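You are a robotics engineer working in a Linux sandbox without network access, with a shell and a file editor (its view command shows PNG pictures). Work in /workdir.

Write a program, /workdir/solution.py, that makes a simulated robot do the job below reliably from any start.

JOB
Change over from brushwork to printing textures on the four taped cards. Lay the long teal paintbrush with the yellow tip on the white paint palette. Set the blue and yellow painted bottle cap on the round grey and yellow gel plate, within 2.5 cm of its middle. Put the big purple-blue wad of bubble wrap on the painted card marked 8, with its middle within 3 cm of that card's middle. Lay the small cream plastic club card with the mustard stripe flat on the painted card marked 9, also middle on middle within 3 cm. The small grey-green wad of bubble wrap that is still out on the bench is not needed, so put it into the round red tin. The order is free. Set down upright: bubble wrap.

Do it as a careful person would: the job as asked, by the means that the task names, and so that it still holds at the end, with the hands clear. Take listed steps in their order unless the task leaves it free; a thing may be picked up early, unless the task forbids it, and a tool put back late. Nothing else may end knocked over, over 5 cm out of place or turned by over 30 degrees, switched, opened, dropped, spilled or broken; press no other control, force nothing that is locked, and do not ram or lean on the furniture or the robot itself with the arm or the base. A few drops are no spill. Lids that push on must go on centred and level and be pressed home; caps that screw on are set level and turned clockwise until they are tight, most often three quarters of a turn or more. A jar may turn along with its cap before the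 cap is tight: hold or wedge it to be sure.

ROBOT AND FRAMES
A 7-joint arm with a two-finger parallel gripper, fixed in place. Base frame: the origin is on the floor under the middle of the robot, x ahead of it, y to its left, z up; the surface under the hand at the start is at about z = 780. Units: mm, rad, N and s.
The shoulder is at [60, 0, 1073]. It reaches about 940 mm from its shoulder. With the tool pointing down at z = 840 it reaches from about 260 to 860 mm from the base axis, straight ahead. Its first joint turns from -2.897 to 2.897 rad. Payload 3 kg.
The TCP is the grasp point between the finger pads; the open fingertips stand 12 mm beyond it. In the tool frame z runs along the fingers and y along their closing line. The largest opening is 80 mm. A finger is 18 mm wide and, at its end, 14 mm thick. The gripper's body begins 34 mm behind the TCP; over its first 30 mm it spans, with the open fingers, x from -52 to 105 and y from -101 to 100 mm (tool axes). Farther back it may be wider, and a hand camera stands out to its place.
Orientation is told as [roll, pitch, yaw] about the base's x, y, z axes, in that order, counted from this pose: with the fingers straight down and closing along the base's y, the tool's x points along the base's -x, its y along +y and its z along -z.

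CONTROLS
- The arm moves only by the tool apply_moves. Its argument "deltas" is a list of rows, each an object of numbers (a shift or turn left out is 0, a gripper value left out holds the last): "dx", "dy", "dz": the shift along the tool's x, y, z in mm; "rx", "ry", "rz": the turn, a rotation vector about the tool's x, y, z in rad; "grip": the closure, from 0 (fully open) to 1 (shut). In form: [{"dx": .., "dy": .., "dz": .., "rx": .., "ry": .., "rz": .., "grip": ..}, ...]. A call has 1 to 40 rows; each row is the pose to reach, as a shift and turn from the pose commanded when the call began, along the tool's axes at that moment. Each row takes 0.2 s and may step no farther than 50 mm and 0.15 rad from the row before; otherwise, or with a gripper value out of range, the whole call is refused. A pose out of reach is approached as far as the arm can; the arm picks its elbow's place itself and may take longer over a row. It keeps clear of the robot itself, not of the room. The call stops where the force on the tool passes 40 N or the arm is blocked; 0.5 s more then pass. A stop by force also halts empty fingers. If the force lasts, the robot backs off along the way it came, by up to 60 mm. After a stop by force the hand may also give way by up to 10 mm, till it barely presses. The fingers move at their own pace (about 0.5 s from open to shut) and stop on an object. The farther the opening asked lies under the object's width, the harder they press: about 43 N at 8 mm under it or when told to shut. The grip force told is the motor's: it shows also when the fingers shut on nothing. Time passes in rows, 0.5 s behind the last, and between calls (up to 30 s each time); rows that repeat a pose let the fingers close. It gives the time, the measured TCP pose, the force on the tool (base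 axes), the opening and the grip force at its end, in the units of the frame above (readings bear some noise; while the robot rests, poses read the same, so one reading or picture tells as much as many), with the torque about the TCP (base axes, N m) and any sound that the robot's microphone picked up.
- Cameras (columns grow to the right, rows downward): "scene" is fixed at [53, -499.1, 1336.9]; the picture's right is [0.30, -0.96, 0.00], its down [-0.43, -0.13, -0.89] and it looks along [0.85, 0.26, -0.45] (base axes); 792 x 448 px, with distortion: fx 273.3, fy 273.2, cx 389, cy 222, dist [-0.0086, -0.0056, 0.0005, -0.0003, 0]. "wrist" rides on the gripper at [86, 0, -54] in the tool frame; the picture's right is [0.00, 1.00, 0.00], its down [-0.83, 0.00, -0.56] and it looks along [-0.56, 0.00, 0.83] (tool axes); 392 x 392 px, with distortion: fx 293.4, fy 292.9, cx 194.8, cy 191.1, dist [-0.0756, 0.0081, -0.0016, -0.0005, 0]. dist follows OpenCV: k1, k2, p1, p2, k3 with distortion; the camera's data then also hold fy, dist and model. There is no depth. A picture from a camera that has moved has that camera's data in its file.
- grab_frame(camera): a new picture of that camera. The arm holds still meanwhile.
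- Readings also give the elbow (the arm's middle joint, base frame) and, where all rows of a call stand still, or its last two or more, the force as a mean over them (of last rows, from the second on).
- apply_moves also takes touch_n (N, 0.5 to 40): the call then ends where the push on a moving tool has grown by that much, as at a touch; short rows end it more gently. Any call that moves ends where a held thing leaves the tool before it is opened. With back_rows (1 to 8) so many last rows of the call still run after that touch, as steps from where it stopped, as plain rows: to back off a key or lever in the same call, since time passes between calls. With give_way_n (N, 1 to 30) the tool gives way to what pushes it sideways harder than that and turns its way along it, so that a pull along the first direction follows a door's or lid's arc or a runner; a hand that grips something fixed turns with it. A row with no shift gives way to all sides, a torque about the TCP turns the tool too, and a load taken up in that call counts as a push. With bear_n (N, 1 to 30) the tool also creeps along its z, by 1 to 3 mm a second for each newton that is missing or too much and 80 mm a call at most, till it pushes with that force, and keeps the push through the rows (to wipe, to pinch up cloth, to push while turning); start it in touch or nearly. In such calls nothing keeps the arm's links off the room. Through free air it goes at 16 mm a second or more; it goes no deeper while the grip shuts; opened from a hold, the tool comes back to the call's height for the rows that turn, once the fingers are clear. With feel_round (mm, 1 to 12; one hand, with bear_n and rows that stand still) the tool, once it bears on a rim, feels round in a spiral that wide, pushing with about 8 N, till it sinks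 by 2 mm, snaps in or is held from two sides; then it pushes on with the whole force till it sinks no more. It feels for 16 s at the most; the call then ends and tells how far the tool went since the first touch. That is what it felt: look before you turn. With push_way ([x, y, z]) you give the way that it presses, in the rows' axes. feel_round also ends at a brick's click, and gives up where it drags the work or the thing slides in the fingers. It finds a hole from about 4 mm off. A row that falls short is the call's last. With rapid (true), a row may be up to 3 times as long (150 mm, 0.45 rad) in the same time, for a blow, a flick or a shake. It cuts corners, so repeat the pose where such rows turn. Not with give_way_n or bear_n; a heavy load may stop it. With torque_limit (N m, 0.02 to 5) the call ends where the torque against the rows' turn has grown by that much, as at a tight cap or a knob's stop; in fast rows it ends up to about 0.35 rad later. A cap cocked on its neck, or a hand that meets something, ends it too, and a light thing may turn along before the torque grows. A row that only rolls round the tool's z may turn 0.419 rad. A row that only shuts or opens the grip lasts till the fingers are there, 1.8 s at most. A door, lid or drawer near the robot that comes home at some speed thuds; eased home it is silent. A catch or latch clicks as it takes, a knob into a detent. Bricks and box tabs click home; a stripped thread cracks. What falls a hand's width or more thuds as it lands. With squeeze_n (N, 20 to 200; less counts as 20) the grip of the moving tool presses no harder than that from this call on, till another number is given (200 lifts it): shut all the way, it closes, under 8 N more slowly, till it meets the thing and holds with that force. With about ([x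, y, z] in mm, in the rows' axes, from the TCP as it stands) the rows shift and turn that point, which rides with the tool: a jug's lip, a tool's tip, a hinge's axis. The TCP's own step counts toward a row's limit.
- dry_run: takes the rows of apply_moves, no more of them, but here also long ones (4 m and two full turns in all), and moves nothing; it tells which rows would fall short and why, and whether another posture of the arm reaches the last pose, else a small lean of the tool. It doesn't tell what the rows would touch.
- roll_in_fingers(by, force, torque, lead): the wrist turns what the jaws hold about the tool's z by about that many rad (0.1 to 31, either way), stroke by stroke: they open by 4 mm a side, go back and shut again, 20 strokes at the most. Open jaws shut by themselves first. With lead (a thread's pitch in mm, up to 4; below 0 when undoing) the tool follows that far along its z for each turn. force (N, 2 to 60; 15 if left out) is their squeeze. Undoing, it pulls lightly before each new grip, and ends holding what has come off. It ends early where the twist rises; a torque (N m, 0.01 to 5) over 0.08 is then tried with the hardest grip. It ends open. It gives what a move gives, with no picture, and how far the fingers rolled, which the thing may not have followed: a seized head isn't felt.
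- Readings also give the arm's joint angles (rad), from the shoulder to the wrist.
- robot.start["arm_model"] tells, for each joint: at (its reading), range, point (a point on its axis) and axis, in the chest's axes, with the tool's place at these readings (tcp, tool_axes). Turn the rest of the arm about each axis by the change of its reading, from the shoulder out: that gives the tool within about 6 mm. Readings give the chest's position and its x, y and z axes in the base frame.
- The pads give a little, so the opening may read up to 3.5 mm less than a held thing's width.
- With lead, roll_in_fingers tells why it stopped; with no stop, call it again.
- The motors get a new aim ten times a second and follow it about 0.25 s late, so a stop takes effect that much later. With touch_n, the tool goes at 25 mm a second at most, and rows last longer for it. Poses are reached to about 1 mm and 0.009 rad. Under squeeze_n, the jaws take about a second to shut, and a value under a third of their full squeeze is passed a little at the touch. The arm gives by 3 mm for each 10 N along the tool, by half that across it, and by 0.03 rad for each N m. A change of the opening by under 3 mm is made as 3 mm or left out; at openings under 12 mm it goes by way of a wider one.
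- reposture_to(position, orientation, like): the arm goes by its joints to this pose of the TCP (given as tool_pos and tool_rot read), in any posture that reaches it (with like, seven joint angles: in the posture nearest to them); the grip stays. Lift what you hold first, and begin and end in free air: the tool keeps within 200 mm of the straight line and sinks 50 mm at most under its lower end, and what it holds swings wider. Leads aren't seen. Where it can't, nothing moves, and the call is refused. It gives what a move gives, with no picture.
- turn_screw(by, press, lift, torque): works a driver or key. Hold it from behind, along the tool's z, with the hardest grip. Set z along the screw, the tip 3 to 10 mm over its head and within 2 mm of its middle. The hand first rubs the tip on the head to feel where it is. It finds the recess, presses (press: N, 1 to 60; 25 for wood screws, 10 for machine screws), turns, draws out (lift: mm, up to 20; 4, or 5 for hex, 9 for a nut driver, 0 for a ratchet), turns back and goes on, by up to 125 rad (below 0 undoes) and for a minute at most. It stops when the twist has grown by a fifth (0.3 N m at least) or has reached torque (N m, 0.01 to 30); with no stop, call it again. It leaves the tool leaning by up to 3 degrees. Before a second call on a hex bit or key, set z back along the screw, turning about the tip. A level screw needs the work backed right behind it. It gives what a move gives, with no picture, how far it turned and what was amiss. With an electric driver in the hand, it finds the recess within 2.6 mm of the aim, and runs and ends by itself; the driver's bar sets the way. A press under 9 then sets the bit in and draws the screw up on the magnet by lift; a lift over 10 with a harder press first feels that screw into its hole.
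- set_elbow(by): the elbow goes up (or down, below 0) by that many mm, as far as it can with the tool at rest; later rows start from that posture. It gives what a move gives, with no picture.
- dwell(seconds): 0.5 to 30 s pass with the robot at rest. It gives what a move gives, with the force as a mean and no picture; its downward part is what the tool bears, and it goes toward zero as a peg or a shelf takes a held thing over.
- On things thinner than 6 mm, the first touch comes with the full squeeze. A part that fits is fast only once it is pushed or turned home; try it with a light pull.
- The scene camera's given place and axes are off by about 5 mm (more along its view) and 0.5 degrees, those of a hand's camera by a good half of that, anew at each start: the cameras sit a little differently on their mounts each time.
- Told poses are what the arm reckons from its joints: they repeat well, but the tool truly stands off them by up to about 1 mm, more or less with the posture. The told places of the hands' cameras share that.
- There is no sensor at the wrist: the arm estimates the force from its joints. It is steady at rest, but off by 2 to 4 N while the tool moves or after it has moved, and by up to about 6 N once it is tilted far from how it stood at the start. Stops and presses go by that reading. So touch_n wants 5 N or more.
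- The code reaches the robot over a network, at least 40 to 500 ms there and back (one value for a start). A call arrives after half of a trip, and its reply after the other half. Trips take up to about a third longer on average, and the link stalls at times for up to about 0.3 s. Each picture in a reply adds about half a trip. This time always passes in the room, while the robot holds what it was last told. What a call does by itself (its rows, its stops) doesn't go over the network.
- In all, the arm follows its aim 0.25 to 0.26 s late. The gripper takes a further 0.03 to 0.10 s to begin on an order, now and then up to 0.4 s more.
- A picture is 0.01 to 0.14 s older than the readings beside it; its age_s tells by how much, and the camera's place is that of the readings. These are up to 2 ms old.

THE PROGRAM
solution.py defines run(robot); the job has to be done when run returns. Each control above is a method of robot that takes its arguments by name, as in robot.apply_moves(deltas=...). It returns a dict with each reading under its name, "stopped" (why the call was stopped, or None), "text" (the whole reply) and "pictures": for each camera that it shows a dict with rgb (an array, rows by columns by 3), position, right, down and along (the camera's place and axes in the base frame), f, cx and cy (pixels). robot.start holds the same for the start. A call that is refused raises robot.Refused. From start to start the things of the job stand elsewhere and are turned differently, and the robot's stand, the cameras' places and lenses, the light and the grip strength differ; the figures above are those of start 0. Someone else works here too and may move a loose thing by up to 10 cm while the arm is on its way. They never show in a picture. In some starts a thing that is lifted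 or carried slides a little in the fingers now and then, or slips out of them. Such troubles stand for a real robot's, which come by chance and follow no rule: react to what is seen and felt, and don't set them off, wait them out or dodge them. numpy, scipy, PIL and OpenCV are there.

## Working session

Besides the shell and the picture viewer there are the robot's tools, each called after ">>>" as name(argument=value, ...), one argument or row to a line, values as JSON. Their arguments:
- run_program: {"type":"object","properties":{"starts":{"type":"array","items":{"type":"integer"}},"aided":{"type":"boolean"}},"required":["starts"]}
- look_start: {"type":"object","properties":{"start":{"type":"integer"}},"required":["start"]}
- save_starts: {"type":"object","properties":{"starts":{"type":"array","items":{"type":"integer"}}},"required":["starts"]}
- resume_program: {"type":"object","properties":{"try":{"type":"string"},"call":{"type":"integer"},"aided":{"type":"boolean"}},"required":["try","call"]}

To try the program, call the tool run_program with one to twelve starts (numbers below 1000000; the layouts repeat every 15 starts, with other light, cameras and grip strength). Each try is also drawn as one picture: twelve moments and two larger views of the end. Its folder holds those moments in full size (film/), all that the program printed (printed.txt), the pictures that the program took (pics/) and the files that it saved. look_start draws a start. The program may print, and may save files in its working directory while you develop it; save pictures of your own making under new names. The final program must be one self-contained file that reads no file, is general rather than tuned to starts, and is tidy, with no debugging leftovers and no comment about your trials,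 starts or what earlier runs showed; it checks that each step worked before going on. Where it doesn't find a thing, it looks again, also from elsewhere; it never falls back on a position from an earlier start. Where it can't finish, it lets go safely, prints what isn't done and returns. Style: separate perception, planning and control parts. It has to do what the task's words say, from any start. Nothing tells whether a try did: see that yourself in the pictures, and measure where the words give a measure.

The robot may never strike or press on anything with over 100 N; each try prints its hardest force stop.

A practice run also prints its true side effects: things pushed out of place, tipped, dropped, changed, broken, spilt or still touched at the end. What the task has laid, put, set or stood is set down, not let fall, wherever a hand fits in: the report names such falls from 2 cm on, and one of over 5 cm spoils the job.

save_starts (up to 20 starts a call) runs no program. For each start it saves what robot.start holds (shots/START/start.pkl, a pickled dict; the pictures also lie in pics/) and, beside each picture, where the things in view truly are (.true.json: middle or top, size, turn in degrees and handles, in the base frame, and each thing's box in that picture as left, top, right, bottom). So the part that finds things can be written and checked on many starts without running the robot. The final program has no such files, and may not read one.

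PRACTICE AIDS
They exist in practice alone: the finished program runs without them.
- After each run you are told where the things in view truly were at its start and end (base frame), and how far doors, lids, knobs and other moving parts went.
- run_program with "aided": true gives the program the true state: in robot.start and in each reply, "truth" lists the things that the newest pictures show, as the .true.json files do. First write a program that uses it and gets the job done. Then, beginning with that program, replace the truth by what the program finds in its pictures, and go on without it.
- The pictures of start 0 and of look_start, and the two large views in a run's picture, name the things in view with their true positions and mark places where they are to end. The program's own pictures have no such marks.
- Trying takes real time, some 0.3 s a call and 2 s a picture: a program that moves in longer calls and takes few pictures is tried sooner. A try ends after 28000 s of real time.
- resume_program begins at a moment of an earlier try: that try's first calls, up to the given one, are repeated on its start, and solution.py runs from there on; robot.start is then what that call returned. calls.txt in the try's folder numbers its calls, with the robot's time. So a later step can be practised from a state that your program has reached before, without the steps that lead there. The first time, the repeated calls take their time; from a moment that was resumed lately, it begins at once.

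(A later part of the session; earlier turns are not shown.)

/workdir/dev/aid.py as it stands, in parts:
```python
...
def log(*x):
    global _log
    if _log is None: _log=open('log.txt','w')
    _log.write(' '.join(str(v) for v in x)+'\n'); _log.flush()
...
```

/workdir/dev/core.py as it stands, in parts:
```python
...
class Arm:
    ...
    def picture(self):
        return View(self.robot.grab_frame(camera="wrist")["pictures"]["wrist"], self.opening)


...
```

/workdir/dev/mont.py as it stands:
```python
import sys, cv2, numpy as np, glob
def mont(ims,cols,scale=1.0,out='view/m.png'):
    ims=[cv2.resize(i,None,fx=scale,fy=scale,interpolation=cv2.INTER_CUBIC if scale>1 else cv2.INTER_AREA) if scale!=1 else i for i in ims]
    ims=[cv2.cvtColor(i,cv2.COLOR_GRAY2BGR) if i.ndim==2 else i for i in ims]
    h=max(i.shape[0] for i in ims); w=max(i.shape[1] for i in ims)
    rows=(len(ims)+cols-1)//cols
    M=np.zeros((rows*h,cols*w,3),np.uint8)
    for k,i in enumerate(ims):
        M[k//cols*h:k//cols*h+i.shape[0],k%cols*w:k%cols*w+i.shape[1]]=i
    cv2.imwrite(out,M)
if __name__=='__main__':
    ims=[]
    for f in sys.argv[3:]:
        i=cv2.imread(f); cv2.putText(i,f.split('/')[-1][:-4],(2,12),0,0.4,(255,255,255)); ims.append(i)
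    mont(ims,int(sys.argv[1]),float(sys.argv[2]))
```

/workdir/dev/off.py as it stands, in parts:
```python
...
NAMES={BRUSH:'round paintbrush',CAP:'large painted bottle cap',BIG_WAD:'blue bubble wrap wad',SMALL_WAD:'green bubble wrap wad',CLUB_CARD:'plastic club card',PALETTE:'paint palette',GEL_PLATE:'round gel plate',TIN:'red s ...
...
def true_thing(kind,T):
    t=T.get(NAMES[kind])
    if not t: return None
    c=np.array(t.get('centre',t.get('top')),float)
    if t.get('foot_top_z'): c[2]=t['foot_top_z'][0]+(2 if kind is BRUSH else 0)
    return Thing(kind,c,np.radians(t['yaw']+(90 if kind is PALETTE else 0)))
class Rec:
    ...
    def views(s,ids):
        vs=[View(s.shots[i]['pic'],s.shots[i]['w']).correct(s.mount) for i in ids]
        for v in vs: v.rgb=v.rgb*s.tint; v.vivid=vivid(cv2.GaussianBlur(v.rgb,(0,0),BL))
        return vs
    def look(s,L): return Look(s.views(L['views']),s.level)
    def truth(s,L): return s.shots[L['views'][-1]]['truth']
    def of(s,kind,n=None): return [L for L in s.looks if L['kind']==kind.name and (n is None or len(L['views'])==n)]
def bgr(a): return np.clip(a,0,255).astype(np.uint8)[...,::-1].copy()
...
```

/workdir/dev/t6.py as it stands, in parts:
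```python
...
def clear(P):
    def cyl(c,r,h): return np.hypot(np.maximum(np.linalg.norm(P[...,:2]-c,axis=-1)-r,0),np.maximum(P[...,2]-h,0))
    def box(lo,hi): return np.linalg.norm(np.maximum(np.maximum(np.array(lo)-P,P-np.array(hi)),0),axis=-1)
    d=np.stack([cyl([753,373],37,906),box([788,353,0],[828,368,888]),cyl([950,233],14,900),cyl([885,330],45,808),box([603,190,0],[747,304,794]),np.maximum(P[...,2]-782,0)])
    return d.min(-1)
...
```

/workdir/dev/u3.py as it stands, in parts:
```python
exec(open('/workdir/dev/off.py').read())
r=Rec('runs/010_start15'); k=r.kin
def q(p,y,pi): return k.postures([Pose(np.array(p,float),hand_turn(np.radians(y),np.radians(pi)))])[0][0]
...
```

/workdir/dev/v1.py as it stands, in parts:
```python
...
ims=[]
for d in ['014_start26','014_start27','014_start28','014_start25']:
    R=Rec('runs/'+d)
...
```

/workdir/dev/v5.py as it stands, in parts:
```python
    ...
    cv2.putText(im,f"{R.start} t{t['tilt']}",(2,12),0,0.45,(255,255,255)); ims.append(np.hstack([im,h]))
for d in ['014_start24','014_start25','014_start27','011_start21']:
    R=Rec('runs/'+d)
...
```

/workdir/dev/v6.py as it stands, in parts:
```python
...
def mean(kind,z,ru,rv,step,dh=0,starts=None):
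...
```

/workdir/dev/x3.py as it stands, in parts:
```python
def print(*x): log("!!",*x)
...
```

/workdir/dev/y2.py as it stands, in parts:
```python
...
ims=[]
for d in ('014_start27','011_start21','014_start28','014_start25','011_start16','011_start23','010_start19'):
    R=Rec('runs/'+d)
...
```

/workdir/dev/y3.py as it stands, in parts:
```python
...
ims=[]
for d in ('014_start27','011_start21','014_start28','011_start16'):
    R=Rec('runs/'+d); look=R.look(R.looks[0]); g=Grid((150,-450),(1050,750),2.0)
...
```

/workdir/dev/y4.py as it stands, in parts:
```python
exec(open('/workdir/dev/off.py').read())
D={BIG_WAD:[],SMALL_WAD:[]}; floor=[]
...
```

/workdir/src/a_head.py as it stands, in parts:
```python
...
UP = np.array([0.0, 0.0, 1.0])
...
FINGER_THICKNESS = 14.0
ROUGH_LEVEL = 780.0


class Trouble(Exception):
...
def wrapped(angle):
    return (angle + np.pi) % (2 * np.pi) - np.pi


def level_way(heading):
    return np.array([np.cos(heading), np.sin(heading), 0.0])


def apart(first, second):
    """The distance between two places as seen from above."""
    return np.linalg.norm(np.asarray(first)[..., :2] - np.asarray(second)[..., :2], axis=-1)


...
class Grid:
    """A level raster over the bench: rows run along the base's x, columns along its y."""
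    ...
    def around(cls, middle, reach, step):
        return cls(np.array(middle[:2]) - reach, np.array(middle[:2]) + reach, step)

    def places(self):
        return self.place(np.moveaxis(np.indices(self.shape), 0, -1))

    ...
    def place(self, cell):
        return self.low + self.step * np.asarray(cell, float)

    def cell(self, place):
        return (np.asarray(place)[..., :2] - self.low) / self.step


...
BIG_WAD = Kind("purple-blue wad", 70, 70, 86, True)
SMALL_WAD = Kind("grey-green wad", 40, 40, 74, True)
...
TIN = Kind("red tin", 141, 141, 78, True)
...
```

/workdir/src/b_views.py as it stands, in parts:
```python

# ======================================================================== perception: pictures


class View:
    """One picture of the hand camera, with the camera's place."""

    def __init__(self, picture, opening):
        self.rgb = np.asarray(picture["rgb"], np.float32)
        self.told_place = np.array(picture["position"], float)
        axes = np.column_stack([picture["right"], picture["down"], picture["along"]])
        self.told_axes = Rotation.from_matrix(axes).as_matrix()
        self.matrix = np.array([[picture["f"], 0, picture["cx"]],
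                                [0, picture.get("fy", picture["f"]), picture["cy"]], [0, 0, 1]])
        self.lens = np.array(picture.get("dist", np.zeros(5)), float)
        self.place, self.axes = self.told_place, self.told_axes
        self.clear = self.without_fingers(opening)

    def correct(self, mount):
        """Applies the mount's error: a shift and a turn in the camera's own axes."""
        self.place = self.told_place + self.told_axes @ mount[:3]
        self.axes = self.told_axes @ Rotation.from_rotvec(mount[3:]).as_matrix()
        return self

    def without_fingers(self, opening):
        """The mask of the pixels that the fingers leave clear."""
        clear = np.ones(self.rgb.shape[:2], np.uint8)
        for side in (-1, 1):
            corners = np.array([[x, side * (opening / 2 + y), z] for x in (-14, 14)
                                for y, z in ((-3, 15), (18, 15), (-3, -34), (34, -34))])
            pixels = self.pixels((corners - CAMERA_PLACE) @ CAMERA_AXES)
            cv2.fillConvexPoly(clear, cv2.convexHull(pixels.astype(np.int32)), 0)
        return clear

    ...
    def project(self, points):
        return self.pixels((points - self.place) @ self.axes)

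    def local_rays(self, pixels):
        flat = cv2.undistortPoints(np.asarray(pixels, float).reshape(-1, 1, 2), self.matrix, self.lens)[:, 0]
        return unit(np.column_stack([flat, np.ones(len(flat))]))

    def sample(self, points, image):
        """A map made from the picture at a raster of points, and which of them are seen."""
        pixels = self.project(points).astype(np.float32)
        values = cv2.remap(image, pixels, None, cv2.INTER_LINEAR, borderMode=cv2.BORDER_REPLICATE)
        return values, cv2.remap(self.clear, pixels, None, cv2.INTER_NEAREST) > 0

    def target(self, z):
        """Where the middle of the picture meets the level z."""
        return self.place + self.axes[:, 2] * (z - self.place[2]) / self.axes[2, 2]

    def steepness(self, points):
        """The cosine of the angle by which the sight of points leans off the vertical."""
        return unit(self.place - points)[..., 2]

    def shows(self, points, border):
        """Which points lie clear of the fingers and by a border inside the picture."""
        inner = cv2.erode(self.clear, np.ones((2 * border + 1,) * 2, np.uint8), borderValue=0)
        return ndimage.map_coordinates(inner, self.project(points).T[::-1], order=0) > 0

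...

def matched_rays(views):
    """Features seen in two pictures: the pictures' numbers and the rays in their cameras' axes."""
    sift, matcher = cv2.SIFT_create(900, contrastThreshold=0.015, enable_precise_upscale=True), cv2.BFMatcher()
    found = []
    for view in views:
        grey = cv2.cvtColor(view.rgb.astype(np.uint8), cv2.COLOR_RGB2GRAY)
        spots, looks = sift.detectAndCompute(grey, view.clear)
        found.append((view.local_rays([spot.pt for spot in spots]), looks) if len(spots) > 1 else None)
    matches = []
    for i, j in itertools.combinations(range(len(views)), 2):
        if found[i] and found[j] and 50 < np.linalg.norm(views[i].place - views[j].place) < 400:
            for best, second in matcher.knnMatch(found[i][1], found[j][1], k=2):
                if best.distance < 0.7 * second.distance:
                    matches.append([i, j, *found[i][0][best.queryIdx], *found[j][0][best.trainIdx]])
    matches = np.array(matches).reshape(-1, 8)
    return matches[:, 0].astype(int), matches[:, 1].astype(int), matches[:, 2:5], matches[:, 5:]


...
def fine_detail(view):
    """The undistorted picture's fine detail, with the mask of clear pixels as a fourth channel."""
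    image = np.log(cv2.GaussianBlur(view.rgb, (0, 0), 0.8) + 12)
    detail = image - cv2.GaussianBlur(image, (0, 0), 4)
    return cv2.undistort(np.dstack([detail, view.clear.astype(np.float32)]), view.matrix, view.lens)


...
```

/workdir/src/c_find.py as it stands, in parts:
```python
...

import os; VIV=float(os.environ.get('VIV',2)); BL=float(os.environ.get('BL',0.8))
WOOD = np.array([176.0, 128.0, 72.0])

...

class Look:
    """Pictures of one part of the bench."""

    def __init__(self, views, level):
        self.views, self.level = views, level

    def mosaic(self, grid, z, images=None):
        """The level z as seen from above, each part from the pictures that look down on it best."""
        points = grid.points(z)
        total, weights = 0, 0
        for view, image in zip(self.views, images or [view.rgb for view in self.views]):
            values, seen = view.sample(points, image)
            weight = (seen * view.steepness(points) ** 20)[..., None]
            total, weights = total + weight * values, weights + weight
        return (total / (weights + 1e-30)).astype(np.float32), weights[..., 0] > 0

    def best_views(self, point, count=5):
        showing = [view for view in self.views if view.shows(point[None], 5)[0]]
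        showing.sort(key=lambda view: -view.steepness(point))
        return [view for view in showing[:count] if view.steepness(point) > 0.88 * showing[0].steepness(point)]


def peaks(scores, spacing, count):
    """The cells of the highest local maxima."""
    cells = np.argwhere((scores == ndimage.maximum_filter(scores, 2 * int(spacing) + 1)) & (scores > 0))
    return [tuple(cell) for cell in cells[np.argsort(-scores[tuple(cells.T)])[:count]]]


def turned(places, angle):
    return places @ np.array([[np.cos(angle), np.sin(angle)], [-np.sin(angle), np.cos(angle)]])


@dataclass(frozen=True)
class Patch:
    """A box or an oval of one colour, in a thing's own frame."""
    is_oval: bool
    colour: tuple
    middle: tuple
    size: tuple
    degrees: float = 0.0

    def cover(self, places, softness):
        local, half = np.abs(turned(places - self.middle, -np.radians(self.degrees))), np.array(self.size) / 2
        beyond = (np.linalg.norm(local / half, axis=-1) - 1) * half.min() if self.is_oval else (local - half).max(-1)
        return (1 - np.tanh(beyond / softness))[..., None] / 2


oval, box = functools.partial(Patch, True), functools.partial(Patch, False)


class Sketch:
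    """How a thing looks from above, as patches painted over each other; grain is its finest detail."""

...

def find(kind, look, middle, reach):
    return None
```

```bash
cd /workdir && python3 - <<'E'
import re
s=open('src/a_head.py').read()
s=s.replace('''ROUGH_LEVEL = 780.0
''','''ROUGH_LEVEL = 780.0
BENCH_MIDDLE, BENCH_REACH = np.array([550.0, 180.0]), 540.0
''')
old=s[s.index('@dataclass(frozen=True)\nclass Thing'):]
new='''@dataclass(frozen=True)
class Thing:
    """A thing as it was seen: the place under its middle, and the heading of its length or of its tip."""
    kind: Kind
    foot: np.ndarray
    heading: float = 0.0
    toppled: bool = False

    @property
    def top(self):
        return self.foot + (self.kind.width if self.toppled else self.kind.height) * UP

    def beyond(self, places):
        """How far places lie outside the thing's outline; negative inside."""
        offset = turned(np.asarray(places)[..., :2] - self.foot[:2], -self.heading)
        if self.kind.is_round and not self.toppled:
            return np.linalg.norm(offset, axis=-1) - self.kind.width / 2
        size = np.array([self.kind.height if self.toppled else self.kind.length, self.kind.width])
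        return (np.abs(offset) - size / 2).max(-1)
'''
s=s.replace(old,new)
s=s.replace('''def apart(first''','''def turned(places, angle):
    return places @ np.array([[np.cos(angle), np.sin(angle)], [-np.sin(angle), np.cos(angle)]])


def apart(first''')
open('src/a_head.py','w').write(s)

s=open('src/c_find.py').read()
head=s[s.index("WOOD = np.array"):s.index("def peaks(")]
s=s.replace(s[s.index("import os; VIV"):s.index("def peaks(")],'')
s=s.replace(s[s.index("def turned("):s.index("@dataclass(frozen=True)\nclass Patch")],'')
s=s[:s.index("def find(kind, look")].rstrip()+'\n'
open('src/c_find.py','w').write(s)

b=open('src/b_views.py').read()
b=b.replace('''# ======================================================================== perception: pictures


class View:
    """One picture of the hand camera, with the camera's place."""

    def __init__(self, picture, opening):
        self.rgb = np.asarray(picture["rgb"], np.float32)
''','''# ======================================================================== perception: pictures

WOOD = np.array([176.0, 128.0, 72.0])


def hue(rgb):
    """Red and blue against green, as logarithms: a colour without its lightness."""
    logs = np.log(np.asarray(rgb, np.float32) + 8)
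    return logs[..., ::2] - logs[..., 1:2]


def unlike(hues, other):
    return np.linalg.norm(hues - other, axis=-1)


def vivid(rgb):
    """Colours with their hue stressed, since light and shade tell less about a thing."""
    rgb = np.asarray(rgb, np.float32)
    return 2 * rgb - rgb.mean(-1, keepdims=True)


class View:
    """One picture of the hand camera, with the camera's place."""

    def __init__(self, picture, opening):
        self.raw, self.gains = np.asarray(picture["rgb"], np.uint8), np.ones(3, np.float32)
''')
b=b.replace('''    def correct(self, mount):''','''    @functools.cached_property
    def rgb(self):
        return cv2.GaussianBlur(self.raw * self.gains, (0, 0), 0.8)

    @functools.cached_property
    def vivid(self):
        return vivid(self.rgb)

    def correct(self, mount):''')
b=b.replace("np.ones(self.rgb.shape[:2], np.uint8)","np.ones(self.raw.shape[:2], np.uint8)")
b=b.replace("cv2.cvtColor(view.rgb.astype(np.uint8), cv2.COLOR_RGB2GRAY)","cv2.cvtColor(view.raw, cv2.COLOR_RGB2GRAY)")
b=b.replace("np.log(cv2.GaussianBlur(view.rgb, (0, 0), 0.8) + 12)","np.log(view.rgb + 12)")
b=b.replace('''    def target(self, z):''','''    def places_seen(self, z):
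        """For each pixel, the place where its line of sight meets the level z."""
        pixels = np.moveaxis(np.indices(self.clear.shape)[::-1], 0, -1)
        rays = self.local_rays(pixels).reshape(*self.clear.shape, 3) @ self.axes.T
        return self.place[:2] + rays[..., :2] * (z - self.place[2]) / np.minimum(rays[..., 2:], -0.01)

    def target(self, z):''')
b=b.replace('''def matched_rays(views):''','''class Look:
    """Pictures of one part of the bench."""

    def __init__(self, views, level):
        self.views, self.level = views, level

    def mosaic(self, grid, z):
        """The level z as seen from above, each part from the pictures that look down on it best."""
        points = grid.points(z)
        total, weights = 0, 0
        for view in self.views:
            values, seen = view.sample(points, view.rgb)
            weight = (seen * view.steepness(points) ** 20)[..., None]
            total, weights = total + weight * values, weights + weight
        return (total / (weights + 1e-30)).astype(np.float32), weights[..., 0] > 0

    def best_views(self, point, count=5):
        showing = [view for view in self.views if view.shows(point[None], 5)[0]]
        showing.sort(key=lambda view: -view.steepness(point))
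        return [view for view in showing[:count] if view.steepness(point) > 0.88 * showing[0].steepness(point)]


def white_balance(views):
    """The gains for red, green and blue that give the bench's wood its known colour."""
    hues = np.vstack([hue(view.raw[::4, ::4]).reshape(-1, 2) for view in views])
    wood = hue(WOOD)
    for reach in (0.3, 0.25, 0.2, 0.15):
        wood = np.median(hues[unlike(hues, wood) < reach], 0)
    return np.exp(np.insert(hue(WOOD) - wood, 1, 0))


def matched_rays(views):''')
open('src/b_views.py','w').write(b)

o=open('dev/off.py').read()
o=o.replace("for v in vs: v.rgb=v.rgb*s.tint; v.vivid=vivid(cv2.GaussianBlur(v.rgb,(0,0),BL))","for v in vs: v.gains=s.tint")
open('dev/off.py','w').write(o)
E
cat > src/c_wads.py <<'E'


# ======================================================================== perception: wads

TIN_FLOOR = (44, 33, 22)


class Backdrop:
    """The bench from above without its loose things: the painted mat, and bare wood all round it."""

    def __init__(self, look):
        self.grid = Grid.around(BENCH_MIDDLE, BENCH_REACH + 60, 2.0)
        mosaic, seen = look.mosaic(self.grid, look.level + 2)
        covered = seen & (unlike(hue(cv2.GaussianBlur(mosaic, (0, 0), 5)), hue(WOOD)) > 0.2)
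        core = ndimage.distance_transform_edt(ndimage.binary_fill_holes(covered)) * self.grid.step > 125
        mat = ndimage.distance_transform_edt(~core) * self.grid.step < 135
        self.rgb = np.where((mat & seen)[..., None], mosaic, WOOD).astype(np.float32)
        self.level = look.level + 2

    def behind(self, view, tin):
        """The picture as it would be without the loose things, and with an empty tin."""
        cells = self.grid.cell(view.places_seen(self.level))[..., ::-1].astype(np.float32)
        rgb = cv2.remap(self.rgb, cells, None, cv2.INTER_LINEAR, borderValue=tuple(WOOD))
        if tin:
            rgb[tin.beyond(view.places_seen(tin.top[2])) < -2] = TIN_FLOOR
        return rgb


class WadModel:
    """A wad: a film that tints what is behind it, shaped like a bullet with the given (height, radius) pairs."""

    def __init__(self, tint, outline, lying_tilt, lying_height):
        self.tint, self.middle_height = np.array(tint, np.float32), outline[-1][0] / 2
        self.standing = np.array([radius * level_way(heading) + height * UP for height, radius in outline
                                  for heading in np.radians(np.arange(0, 360, 20))])
        tipped = Rotation.from_euler("y", lying_tilt).apply(self.standing - self.middle_height * UP)
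        self.lying = tipped + lying_height * UP

    def hull(self, wad):
        points = self.lying if wad.toppled else self.standing
        return wad.foot + np.column_stack([turned(points[:, :2], wad.heading), points[:, 2]])


WADS = {BIG_WAD: WadModel((56, 60, 109), ((0, 29), (20, 30), (40, 26), (60, 20), (78, 8), (86, 0)), 1.83, 26.5),
        SMALL_WAD: WadModel((41, 60, 64), ((0, 16), (30, 17), (55, 15), (66, 8), (74, 0)), 1.65, 15.0)}
EDGE_NORMALS = np.array([level_way(heading)[:2] for heading in np.radians(np.arange(0, 360, 15))], np.float32).T


class Silhouette:
    """For each pixel of a picture, how much it looks like a wad and how much like the backdrop."""

    def __init__(self, model, view, behind):
        seen, behind = hue(cv2.GaussianBlur(view.rgb, (0, 0), 1.2)), cv2.GaussianBlur(behind, (0, 0), 1.4)
        wad = np.exp(-0.5 * (unlike(seen, hue(model.tint + 0.25 * behind)) / 0.12) ** 2)
        bare = np.exp(-0.5 * (unlike(seen, hue(behind)) / 0.12) ** 2)
        self.shares = np.dstack([wad, bare]) / (wad + bare + 0.05)[..., None]
        self.model, self.view = model, view

    def blobs(self, level, middle, reach):
        """Places where a patch of a wad's colour and size stands out from the backdrop."""
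        z = level + self.model.middle_height
        grid = Grid.around(self.view.target(z), 280, 4.0)
        shares, seen = self.view.sample(grid.points(z), self.shares)
        shares, radius = shares * seen[..., None], self.model.standing[:, 0].max() / grid.step
        score = (cv2.GaussianBlur(shares[..., 0], (0, 0), 0.6 * radius)
                 * cv2.GaussianBlur(shares[..., 1], (0, 0), 1.5 * radius))
        cells = peaks(score * (apart(grid.places(), middle) < reach), 2 * radius, 3)
        return [(score[cell], np.append(grid.place(cell), level)) for cell in cells]

    def match(self, wad):
        """How well a wad's outline holds its colour in and the backdrop's out."""
        corners = self.view.project(self.model.hull(wad)).astype(np.float32)
        low, high = np.clip([corners.min(0) - 9, corners.max(0) + 9], 0, self.view.clear.shape[::-1]).astype(int)
        window = np.s_[low[1]:high[1], low[0]:high[0]]
        pixels = np.moveaxis(np.mgrid[window][::-1], 0, -1).astype(np.float32)
        beyond = (pixels @ EDGE_NORMALS - (corners @ EDGE_NORMALS).max(0)).max(-1)
        inside = np.clip(0.5 - beyond / 4, 0, 1)
        weights = np.dstack([inside, np.clip(4 - beyond / 2, 0, 1) - inside]) * self.view.clear[window][..., None]
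        return np.sqrt(np.prod((weights * self.shares[window]).sum((0, 1)) / (weights.sum((0, 1)) + 1)))


def fitted_wad(guess, silhouettes):
    """The wad near a guess whose outline fits the pictures best, and how well it does."""
    def wad(change):
        turn = change[2] / 25 if guess.toppled else 0
        return Thing(guess.kind, guess.foot + np.append(change[:2], 0), guess.heading + turn, guess.toppled)

    def misfit(change):
        return -np.mean([silhouette.match(wad(change)) for silhouette in silhouettes])

    count = 3 if guess.toppled else 2
    best = optimize.minimize(misfit, np.zeros(count), method="Nelder-Mead", options={
        "initial_simplex": np.vstack([np.zeros(count), 6 * np.eye(count)]), "xatol": 0.5, "fatol": 0.01})
    return -best.fun, wad(best.x)


def find_wad(kind, look, middle, reach, backdrop, tin):
    """The likeliest patch of the wad's colour, fitted as a standing and as a lying wad."""
    silhouettes = [Silhouette(WADS[kind], view, backdrop.behind(view, tin)) for view in look.views]
    blobs = [blob for silhouette in silhouettes for blob in silhouette.blobs(look.level + 2, middle, reach)]
    spots, tried = [], []
    for _, foot in sorted(blobs, key=lambda blob: -blob[0]):
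        showing = [silhouette for silhouette in silhouettes if silhouette.view.shows((foot + 30 * UP)[None], 14)[0]
                   and silhouette.view.steepness(foot) > 0.7]
        if showing and len(spots) < 4 and all(apart(foot, spot) > 35 for spot in spots):
            spots.append(foot)
            tried.append(fitted_wad(Thing(kind, foot), showing))
            lying = [Thing(kind, tried[-1][1].foot, heading, True) for heading in np.radians(np.arange(0, 180, 30))]
            guess = max(lying, key=lambda wad: sum(silhouette.match(wad) for silhouette in showing))
            tried += [fitted_wad(Thing(kind, guess.foot, guess.heading + turn, True), showing) for turn in (0, np.pi)]
    return sorted(tried, key=lambda trial: -trial[0])
E
cat > dev/y5.py <<'E'
exec(open('/workdir/dev/off.py').read())
cv2.setNumThreads(1)
mode=sys.argv[1]; kinds=[k for k in WADS if any(a in k.name for a in sys.argv[2].split(','))]
dirs=sorted(glob.glob('runs/01[0147]*')); 
if len(sys.argv)>3: dirs=[d for d in dirs if d.split('start')[1] in sys.argv[3].split(',')]
for d in dirs:
    R=Rec(d); B=Backdrop(R.look(R.looks[0]))
    for kind in kinds:
        if mode=='s': Ls=R.of(kind,13)
        elif mode=='h': Ls=[L for L in R.of(kind,1) if L['reach']==60]
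        else: Ls=R.of(kind,5)
        for L in Ls:
            L=dict(L); i=[j for j,x in enumerate(R.looks) if x['views']==L['views'] and x['kind']==L['kind']][0]
            if mode=='o':
                ex=[x for x in R.looks[max(i-2,0):i+3] if x['kind']==kind.name and x['reach']==100 and R.truth(x)[NAMES[kind]]['centre']==R.truth(L)[NAMES[kind]]['centre']]
                if not ex: continue
                L['views']=L['views']+[x['views'][0] for x in ex]
            t=R.truth(L)[NAMES[kind]]; c=np.array(t['centre'],float); t0=time.process_time()
            tried=find_wad(kind,R.look(L),L['middle'],L['reach'],B,true_thing(TIN,R.truth(L)))
            near=[x for x in tried if apart(x[1].foot,c)<25]; riv=[x for x in tried if apart(x[1].foot,c)>45]
            up_=[x for x in near if not x[1].toppled]; ly=[x for x in near if x[1].toppled]
            f=lambda x:('%.2f d%5.1f %5.1f h%4.0f'%(x[0][0],*(x[0][1].foot-c)[:2],np.degrees(wrapped(x[0][1].heading)))) if x else '-'
            print(R.start,kind.name[:4],len(L['views']),c.round(),'tilt',t.get('tilt'),'| up',f(up_),'| ly',f(ly),'%.2f'%ly[1][0] if len(ly)>1 else '','| riv','%.2f'%riv[0][0] if riv else '',riv[0][1].foot[:2].round() if riv else '','t%.1f'%(time.process_time()-t0))
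E
ls src; (python3 dev/y5.py s blue > /tmp/a.txt 2>&1 & python3 dev/y5.py s green > /tmp/b.txt 2>&1; wait); cat /tmp/a.txt /tmp/b.txt
```

```text
a_head.py
b_views.py
c_find.py
c_wads.py
d_plan.py
e_arm.py
f_job.py
15 purp 13 [470. 161. 823.] tilt 0 | up 0.72 d -2.7   0.1 h   0 | ly 0.73 d-14.3   6.9 h 149 0.72 | riv 0.46 [603. 473.] t2.7
19 purp 13 [531. 230. 823.] tilt 0 | up 0.71 d  0.7   1.2 h   0 | ly 0.68 d 16.6  -0.5 h -10 0.68 | riv 0.52 [ 679. -327.] t3.7
16 purp 13 [365. 288. 823.] tilt 0 | up 0.75 d  0.7   1.7 h   0 | ly 0.75 d-13.0   8.6 h 156 0.73 | riv 0.43 [554. 406.] t4.0
17 purp 13 [382. 167. 823.] tilt 0 | up 0.71 d -0.3  -0.2 h   0 | ly 0.74 d -7.7 -12.2 h-130 0.72 | riv 0.53 [ 745. -269.] t2.6
18 purp 13 [329. 130. 823.] tilt 0 | up 0.72 d  1.0  -0.6 h   0 | ly 0.73 d -9.1  11.2 h 134 0.73 | riv 0.53 [ 737. -360.] t2.8
20 purp 13 [428. 163. 823.] tilt 0 | up 0.69 d  2.0  -0.0 h   0 | ly 0.67 d 11.5  -2.8 h -10 0.67 | riv 0.31 [ 820. -209.] t2.4
21 purp 13 [440. 286. 823.] tilt 0 | up 0.75 d  0.3  -1.1 h   0 | ly 0.71 d  3.6  14.3 h  77 0.71 | riv 0.51 [ 615. -287.] t2.6
22 purp 13 [458. 301. 823.] tilt 0 | up 0.76 d  0.5   0.7 h   0 | ly 0.73 d 14.2  -4.8 h -15 0.72 | riv 0.54 [ 615. -286.] t2.7
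23 purp 13 [524. 297. 823.] tilt 0 | up 0.72 d  1.5  -1.1 h   0 | ly 0.68 d-11.5  -7.7 h-154 0.67 | riv 0.52 [ 661. -329.] t3.9
34 purp 13 [531. 230. 823.] tilt 0 | up 0.71 d -1.0   1.2 h   0 | ly 0.68 d 15.3  -0.5 h -10 0.67 | riv 0.54 [ 648. -306.] t3.2
24 purp 13 [577. 127. 823.] tilt 0 | up 0.74 d -0.1  -0.4 h   0 | ly 0.70 d -0.5  16.4 h  87 0.69 | riv 0.41 [626. 416.] t4.2
24 purp 13 [576. 123. 823.] tilt 0 | up 0.73 d  0.5  -0.9 h   0 | ly 0.70 d-13.0  -6.3 h-152 0.70 | riv 0.42 [650. 424.] t4.6
25 purp 13 [ 530. -121.  823.] tilt 0 | up 0.74 d  0.8  -0.1 h   0 | ly 0.73 d-12.2   5.7 h 162 0.72 | riv 0.32 [629. 420.] t4.4
26 purp 13 [509. 274. 823.] tilt 0 | up 0.73 d -0.5  -1.3 h   0 | ly 0.70 d  5.2  12.6 h  73 0.70 | riv 0.53 [ 648. -311.] t3.3
27 purp 13 [524. 143. 823.] tilt 0 | up 0.76 d  0.8  -1.8 h   0 | ly 0.72 d-13.9  -5.8 h-158 0.71 | riv 0.48 [605. 473.] t3.6
28 purp 13 [404. -13. 823.] tilt 0 | up 0.75 d  1.6   1.7 h   0 | ly 0.73 d 13.4  -9.7 h -44 0.73 | riv 0.45 [553. 405.] t3.5
29 purp 13 [412. 366. 823.] tilt 0 | up 0.73 d  0.9  -0.2 h   0 | ly 0.72 d-12.5   8.5 h 144 0.70 | riv 0.53 [ 651. -309.] t2.4
21 purp 13 [440. 286. 823.] tilt 0 | up 0.75 d  0.3  -0.7 h   0 | ly 0.71 d  3.8  14.4 h  77 0.71 | riv 0.52 [ 615. -287.] t2.7
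21 purp 13 [432. 300. 807.] tilt 109 | up 0.65 d 18.4   4.7 h   0 | ly 0.77 d -5.0   2.5 h-171 0.74 | riv 0.43 [ 626. -286.] t3.5
23 purp 13 [524. 297. 823.] tilt 0 | up 0.72 d  1.1  -1.3 h   0 | ly 0.68 d-12.5  -5.6 h-159 0.68 | riv 0.54 [ 661. -329.] t4.3
23 purp 13 [536. 286. 806.] tilt 105 | up 0.67 d -7.5 -17.0 h   0 | ly 0.66 d-21.5  -9.4 h 162 0.66 | riv 0.46 [ 847. -168.] t3.6
26 purp 13 [509. 274. 823.] tilt 0 | up 0.73 d -1.6  -1.3 h   0 | ly 0.71 d  7.0  11.7 h  64 0.70 | riv 0.53 [ 659. -330.] t3.3
26 purp 13 [493. 275. 807.] tilt 109 | up 0.66 d -1.8  15.4 h   0 | ly 0.76 d -5.0  -2.2 h-103 0.73 | riv 0.47 [ 675. -328.] t2.8
28 purp 13 [404. -13. 823.] tilt 0 | up 0.75 d  1.8   1.4 h   0 | ly 0.73 d 13.3 -10.2 h -45 0.73 | riv 0.45 [554. 404.] t2.9
28 purp 13 [416. -12. 806.] tilt 102 | up 0.70 d -0.6  21.1 h   0 | ly 0.76 d -1.2   1.6 h -97 0.76 | riv 0.41 [533. 477.] t3.9
15 grey 13 [413. 322. 817.] tilt 0 | up 0.76 d -2.2  -1.8 h   0 | ly 0.64 d -7.3   3.4 h 137 0.64 | riv 0.67 [809. 481.] t2.8
19 grey 13 [337. 448. 817.] tilt 0 | up 0.76 d  0.8  -0.3 h   0 | ly 0.64 d-10.6  -2.7 h-173 0.63 | riv 0.69 [747. 549.] t2.7
16 grey 13 [324. 482. 817.] tilt 0 | up 0.76 d -1.0   0.6 h   0 | ly 0.62 d-17.5  -1.3 h-174 0.61 | riv 0.73 [690. 606.] t2.4
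17 grey 13 [208. 596. 817.] tilt 0 | up - | ly -  | riv 0.69 [519. 612.] t2.1
18 grey 13 [505. 506. 817.] tilt 0 | up 0.75 d  1.6  -0.9 h   0 | ly 0.64 d-11.0   5.6 h 157 0.64 | riv 0.68 [616. 513.] t2.3
20 grey 13 [338. 375. 817.] tilt 0 | up 0.80 d  0.7  -1.5 h   0 | ly 0.69 d-12.9  11.9 h 138 0.67 | riv 0.71 [739. 606.] t2.3
21 grey 13 [346. 424. 817.] tilt 0 | up 0.75 d  0.4  -2.2 h   0 | ly 0.63 d  9.0   6.1 h  48 0.63 | riv 0.70 [517. 611.] t2.4
22 grey 13 [227. 312. 817.] tilt 0 | up 0.75 d  2.1   0.7 h   0 | ly 0.59 d  1.6   1.7 h-172 0.58 | riv 0.65 [517. 614.] t2.3
23 grey 13 [304. 283. 817.] tilt 0 | up 0.76 d  1.8  -0.5 h   0 | ly 0.63 d-15.5   0.6 h 174 0.61 | riv 0.68 [569. 562.] t2.5
34 grey 13 [337. 448. 817.] tilt 0 | up 0.74 d -0.1  -0.8 h   0 | ly 0.63 d-13.5  -2.9 h-174 0.63 | riv 0.69 [746. 552.] t2.6
24 grey 13 [495. 148. 817.] tilt 0 | up 0.78 d  1.1  -1.7 h   0 | ly 0.64 d -5.2 -12.2 h-118 0.64 | riv 0.74 [794. 547.] t2.4
25 grey 13 [423. 231. 817.] tilt 0 | up 0.77 d -0.6  -0.6 h   0 | ly 0.64 d-13.1   9.7 h 142 0.64 | riv 0.72 [857. 411.] t2.5
26 grey 13 [260. 417. 817.] tilt 0 | up 0.70 d  2.0  -0.9 h   0 | ly 0.59 d -0.7 -13.7 h -92 0.59 | riv 0.63 [565. 561.] t2.4
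27 grey 13 [303. 430. 817.] tilt 0 | up 0.77 d  1.3  -0.8 h   0 | ly 0.67 d-12.9 -10.6 h-147 0.67 | riv 0.73 [740. 604.] t2.7
28 grey 13 [217. 268. 817.] tilt 0 | up 0.73 d  7.3   0.9 h   0 | ly 0.66 d -9.7  -2.4 h  19 0.58 | riv 0.73 [693. 606.] t2.1
29 grey 13 [457. 582. 817.] tilt 0 | up 0.74 d  0.6  -2.1 h   0 | ly 0.61 d -5.7  11.3 h 121 0.60 | riv 0.66 [570. 562.] t2.6
21 grey 13 [346. 424. 817.] tilt 0 | up 0.75 d  0.9  -2.0 h   0 | ly 0.64 d  6.6   8.4 h  61 0.63 | riv 0.70 [517. 611.] t2.4
21 grey 13 [323. 413. 796.] tilt 89 | up 0.68 d  2.0   3.5 h   0 | ly 0.81 d -0.1  -1.7 h  72 0.79 | riv 0.63 [516. 615.] t2.4
23 grey 13 [304. 283. 817.] tilt 0 | up 0.81 d  1.1   0.0 h   0 | ly 0.58 d  0.5   2.6 h-108 0.58 | riv 0.64 [568. 562.] t2.1
23 grey 13 [306. 264. 796.] tilt 95 | up 0.72 d -9.2 -13.9 h   0 | ly 0.83 d  0.3   0.2 h  58 0.80 | riv 0.58 [600. 510.] t2.3
26 grey 13 [260. 417. 817.] tilt 0 | up 0.70 d  1.9  -0.9 h   0 | ly 0.59 d -1.2  -9.7 h -95 0.59 | riv 0.68 [607. 598.] t2.6
26 grey 13 [253. 417. 793.] tilt 102 | up 0.65 d 11.1   8.6 h   0 | ly 0.66 d  0.3   2.1 h   3 0.65 | riv 0.57 [598. 510.] t2.3
28 grey 13 [217. 268. 817.] tilt 0 | up 0.73 d  7.4   0.8 h   0 | ly 0.66 d -9.5  -2.9 h  20 0.58 | riv 0.73 [693. 606.] t2.2
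28 grey 13 [235. 269. 793.] tilt 102 | up 0.65 d 20.4  -8.4 h   0 | ly 0.80 d  1.4   2.6 h 145 0.78 | riv 0.51 [322. 163.] t3.3
```

```bash
cd /workdir && cat > dev/y6.py <<'E'
exec(open('/workdir/dev/off.py').read())
def crop(img,v,c,r=60,n=110):
    p=v.project(np.array(c,float)[None])[0]; d=np.linalg.norm(v.place-c); s=r*293/d
    M=np.array([[2*s/n,0,p[0]-s],[0,2*s/n,p[1]-s]]); return cv2.warpAffine(img,M,(n,n),flags=cv2.INTER_CUBIC|cv2.WARP_INVERSE_MAP)
ims=[]
for d in ('010_start15','011_start16','011_start17','014_start24','014_start25','014_start28','011_start22','014_start26'):
    R=Rec('runs/'+d); look=R.look(R.looks[0]); B=Backdrop(look)
    tried=find_wad(SMALL_WAD,look,BENCH_MIDDLE,620,B,true_thing(TIN,R.truth(R.looks[0])))
    for s,w in [x for x in tried if not x[1].toppled][:4]:
        v=look.best_views(w.foot+30*UP)[0]; S=Silhouette(WADS[SMALL_WAD],v,B.behind(v,None))
        a=bgr(crop(v.rgb,v,w.foot+30*UP)); cv2.putText(a,'%.2f'%s,(2,12),0,0.4,(255,255,255))
        ims+=[a,bgr(crop(np.dstack([S.shares,0*v.clear])*255,v,w.foot+30*UP))]
mont(ims,8)
E
python3 dev/y6.py
```

```text
(no output)
```

View /workdir/view/m.png

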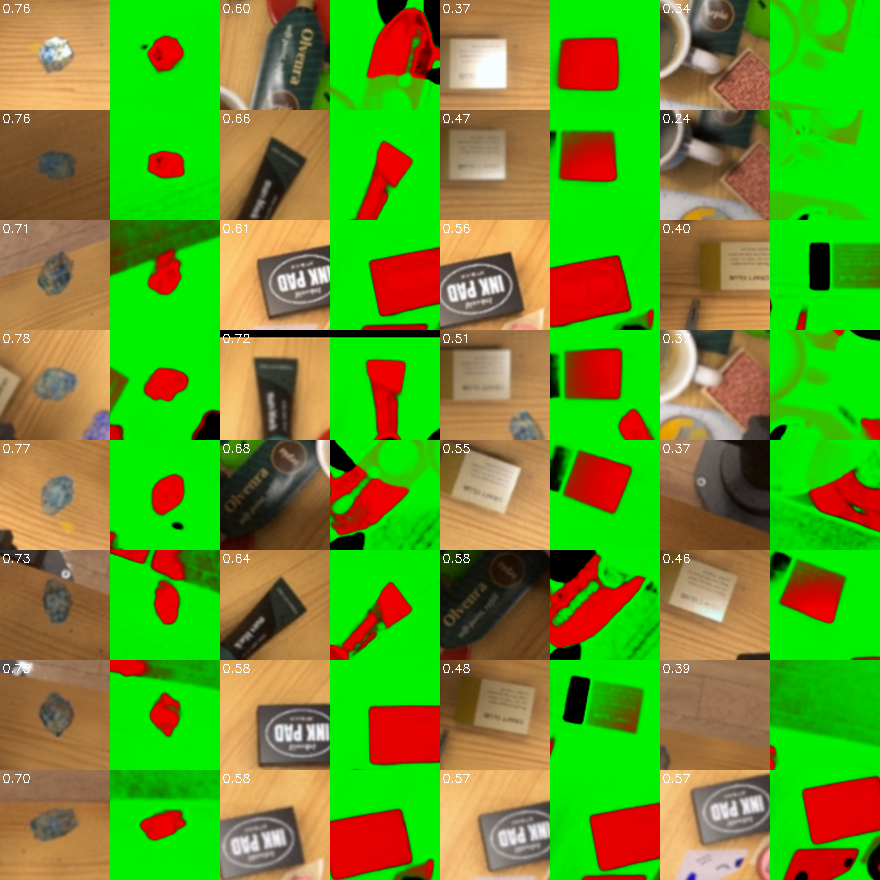

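```bash
cd /workdir && python3 - <<'E'
s=open('src/c_wads.py').read()
s=s.replace('''        self.shares = np.dstack([wad, bare]) / (wad + bare + 0.05)[..., None]
''','''        lightness = view.rgb[..., 1] / (behind[..., 1] + 8)
        light = (cv2.blur(bare * lightness, (91, 91)) + 0.01) / (cv2.blur(bare, (91, 91)) + 0.01)
        wad *= np.clip(5 * view.rgb[..., 1] / (light * through[..., 1]) - 2.2, 0, 1)
        self.shares = np.dstack([wad, bare]) / (wad + bare + 0.05)[..., None]
''')
s=s.replace('''        wad = np.exp(-0.5 * (unlike(seen, hue(model.tint + 0.25 * behind)) / 0.12) ** 2)
''','''        through = model.tint + 0.25 * behind
        wad = np.exp(-0.5 * (unlike(seen, hue(through)) / 0.12) ** 2)
''')
old=s[s.index("    def match(self"):s.index("def fitted_wad")]
new='''    def match(self, wad):
        """The overlap of a wad's outline with the patch of its colour, as a share of the two together."""
        corners = self.view.project(self.model.hull(wad)).astype(np.float32)
        low, high = np.clip([corners.min(0) - 14, corners.max(0) + 14], 0, self.view.clear.shape[::-1]).astype(int)
        window = np.s_[low[1]:high[1], low[0]:high[0]]
        pixels = np.moveaxis(np.mgrid[window][::-1], 0, -1).astype(np.float32)
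        beyond = (pixels @ EDGE_NORMALS - (corners @ EDGE_NORMALS).max(0)).max(-1)
        inside, near = np.clip([0.5 - beyond / 2, 2 - beyond / 7], 0, 1) * self.view.clear[window]
        wad, bare = np.moveaxis(self.shares[window], -1, 0)
        return np.sum(inside * wad) / (np.sum(inside + (near - inside) * (0.3 + 0.7 * wad - 0.3 * bare)) + 1)


'''
s=s.replace(old,new)
open('src/c_wads.py','w').write(s)
E
sed -i "s/L\['middle'\],L\['reach'\],B/L['middle'],620 if mode=='s' else L['reach'],B/" dev/y5.py
(python3 dev/y5.py s blue > /tmp/a.txt 2>&1 & python3 dev/y5.py s green > /tmp/b.txt 2>&1; wait); cut -c1-140 /tmp/a.txt | tail -12; cat /tmp/b.txt
```

```text
26 purp 13 [509. 274. 823.] tilt 0 | up 0.68 d -0.8  -1.7 h   0 | ly 0.57 d  8.6   8.9 h  45 0.57 | riv 0.42 [ 666. -312.] t3.3
27 purp 13 [524. 143. 823.] tilt 0 | up 0.71 d -1.0  -2.0 h   0 | ly 0.64 d-18.1   6.4 h 163 0.62 | riv 0.36 [602. 476.] t3.9
28 purp 13 [404. -13. 823.] tilt 0 | up 0.71 d  2.1   2.0 h   0 | ly 0.61 d -9.7  13.0 h 135 0.59 | riv 0.29 [550. 396.] t3.0
29 purp 13 [412. 366. 823.] tilt 0 | up 0.71 d  0.3   0.4 h   0 | ly 0.59 d-13.1   8.9 h 147 0.57 | riv 0.43 [ 798. -313.] t2.2
21 purp 13 [440. 286. 823.] tilt 0 | up 0.71 d  0.5  -1.0 h   0 | ly 0.56 d  9.5  15.1 h  60 0.56 | riv 0.39 [ 730. -288.] t2.7
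21 purp 13 [432. 300. 807.] tilt 109 | up 0.63 d  6.7   5.2 h   0 | ly 0.68 d -4.7   2.1 h-167 0.66 | riv 0.35 [ 626. -263.] t3.3
23 purp 13 [524. 297. 823.] tilt 0 | up 0.67 d  0.0  -0.1 h   0 | ly 0.56 d-15.1  -4.3 h-167 0.56 | riv 0.41 [ 661. -324.] t3.8
23 purp 13 [536. 286. 806.] tilt 105 | up 0.66 d -6.4 -11.2 h   0 | ly 0.71 d -0.4   3.4 h  73 0.67 | riv 0.36 [ 696. -311.] t3.1
26 purp 13 [509. 274. 823.] tilt 0 | up 0.68 d -1.1  -1.7 h   0 | ly 0.58 d  8.3   8.4 h  44 0.58 | riv 0.42 [ 667. -313.] t3.3
26 purp 13 [493. 275. 807.] tilt 109 | up 0.68 d -2.4  12.5 h   0 | ly 0.69 d -5.4  -2.1 h-104 0.65 | riv 0.37 [ 692. -312.] t2.9
28 purp 13 [404. -13. 823.] tilt 0 | up 0.71 d  2.1   1.4 h   0 | ly 0.61 d -9.7  12.6 h 135 0.59 | riv 0.29 [550. 396.] t3.2
28 purp 13 [416. -12. 806.] tilt 102 | up 0.70 d -1.0  17.3 h   0 | ly 0.77 d -0.7  -0.2 h -94 0.76 | riv 0.33 [ 626. -410.] t3.3
15 grey 13 [413. 322. 817.] tilt 0 | up 0.63 d -2.5  -1.7 h   0 | ly 0.44 d -6.7   3.3 h 137 0.43 | riv 0.64 [813. 493.] t2.8
19 grey 13 [337. 448. 817.] tilt 0 | up 0.61 d  0.5   0.1 h   0 | ly 0.44 d-13.2  -3.3 h-174 0.42 | riv 0.52 [603. 593.] t2.1
16 grey 13 [324. 482. 817.] tilt 0 | up 0.62 d -0.7   0.7 h   0 | ly 0.41 d-17.1  -1.1 h-174 0.39 | riv 0.51 [766. 500.] t2.6
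17 grey 13 [208. 596. 817.] tilt 0 | up 0.56 d  3.6  -0.6 h   0 | ly 0.41 d-16.4  12.3 h 147 0.40 | riv 0.55 [519. 614.] t2.7
18 grey 13 [505. 506. 817.] tilt 0 | up 0.60 d  1.1  -0.9 h   0 | ly 0.44 d-11.6   5.5 h 156 0.44 | riv 0.49 [861. 497.] t2.3
20 grey 13 [338. 375. 817.] tilt 0 | up 0.68 d  0.1  -1.5 h   0 | ly 0.50 d-12.6   9.2 h 149 0.47 | riv 0.55 [ 503. -231.] t2.4
21 grey 13 [346. 424. 817.] tilt 0 | up 0.60 d  0.3  -1.3 h   0 | ly 0.43 d  8.0   4.0 h  47 0.41 | riv 0.55 [517. 612.] t3.0
22 grey 13 [227. 312. 817.] tilt 0 | up 0.59 d  2.6   0.5 h   0 | ly 0.37 d  2.3   0.3 h 173 0.36 | riv 0.52 [540. 616.] t2.7
23 grey 13 [304. 283. 817.] tilt 0 | up 0.62 d  1.9  -0.3 h   0 | ly 0.43 d-13.9   0.2 h 174 0.40 | riv 0.48 [573. 563.] t2.8
34 grey 13 [337. 448. 817.] tilt 0 | up 0.59 d -0.7  -0.0 h   0 | ly 0.42 d-10.7  -4.9 h-167 0.42 | riv 0.53 [778. 543.] t2.8
24 grey 13 [495. 148. 817.] tilt 0 | up 0.65 d  0.9  -1.5 h   0 | ly 0.44 d -2.9  -8.3 h-118 0.44 | riv 0.59 [866. 447.] t2.7
25 grey 13 [423. 231. 817.] tilt 0 | up 0.63 d -0.5  -0.8 h   0 | ly 0.44 d-13.4   9.7 h 141 0.43 | riv 0.53 [852. 407.] t2.8
26 grey 13 [260. 417. 817.] tilt 0 | up 0.50 d  2.1  -1.2 h   0 | ly 0.36 d  0.4 -12.0 h -92 0.36 | riv 0.52 [600. 590.] t1.8
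27 grey 13 [303. 430. 817.] tilt 0 | up 0.65 d  1.2  -0.6 h   0 | ly 0.49 d -3.5  -4.1 h  29 0.49 | riv 0.61 [813. 491.] t2.4
28 grey 13 [217. 268. 817.] tilt 0 | up 0.53 d  8.0   0.5 h   0 | ly 0.50 d-12.4  -2.9 h  18 0.34 | riv 0.50 [531. 483.] t2.3
29 grey 13 [457. 582. 817.] tilt 0 | up 0.59 d  1.0  -2.0 h   0 | ly 0.39 d -7.8   8.0 h 137 0.38 | riv 0.54 [780. 541.] t2.5
21 grey 13 [346. 424. 817.] tilt 0 | up 0.61 d  0.4  -1.0 h   0 | ly 0.43 d  6.0   6.8 h  59 0.42 | riv 0.55 [517. 612.] t2.7
21 grey 13 [323. 413. 796.] tilt 89 | up 0.54 d -2.0  -7.7 h   0 | ly 0.73 d -0.5  -1.4 h  74 0.70 | riv 0.62 [ 708. -438.] t2.1
23 grey 13 [304. 283. 817.] tilt 0 | up 0.70 d  1.1  -0.1 h   0 | ly 0.35 d -2.0  -0.7 h -96 0.35 | riv 0.52 [745. 551.] t2.0
23 grey 13 [306. 264. 796.] tilt 95 | up 0.58 d -7.9 -12.8 h   0 | ly 0.74 d  0.0   0.2 h  59 0.70 | riv 0.54 [831. 550.] t2.6
26 grey 13 [260. 417. 817.] tilt 0 | up 0.50 d  1.8  -1.4 h   0 | ly 0.36 d -0.1  -2.8 h -94 0.36 | riv 0.52 [592. 567.] t2.4
26 grey 13 [253. 417. 793.] tilt 102 | up 0.44 d 10.2   8.9 h   0 | ly 0.53 d -3.6   2.1 h   4 0.50 | riv 0.65 [805. 560.] t2.3
28 grey 13 [217. 268. 817.] tilt 0 | up 0.53 d  8.0   0.0 h   0 | ly 0.50 d-12.4  -3.4 h  18 0.33 | riv 0.49 [531. 483.] t2.2
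28 grey 13 [235. 269. 793.] tilt 102 | up 0.45 d 19.6  -7.9 h   0 | ly 0.70 d  1.1   2.4 h 145 0.67 | riv 0.41 [957. 276.] t2.7
```

```bash
cd /workdir && python3 - <<'E'
s=open('dev/y6.py').read()
s=s.replace("('010_start15','011_start16','011_start17','014_start24','014_start25','014_start28','011_start22','014_start26')","('010_start15','011_start16','011_start17','014_start24','011_start20','014_start27','017_start26','014_start26')")
s=s.replace("for s,w in [x for x in tried if not x[1].toppled][:4]:","keep=[]\n    for x in tried:\n        if all(apart(x[1].foot,y[1].foot)>35 for y in keep): keep.append(x)\n    for s,w in (keep*2)[:4]:")
s=s.replace("        a=bgr(crop(v.rgb,v,w.foot+30*UP));","        sh=np.dstack([S.shares,0*v.clear])*255; cv2.polylines(sh,[cv2.convexHull(v.project(WADS[SMALL_WAD].hull(w)).round().astype(np.int32))],True,(255,255,255))\n        a=bgr(crop(v.rgb,v,w.foot+30*UP));").replace("crop(np.dstack([S.shares,0*v.clear])*255,","crop(sh,")
open('dev/y6.py','w').write(s)
E
python3 dev/y6.py
```

```text
(no output)
```

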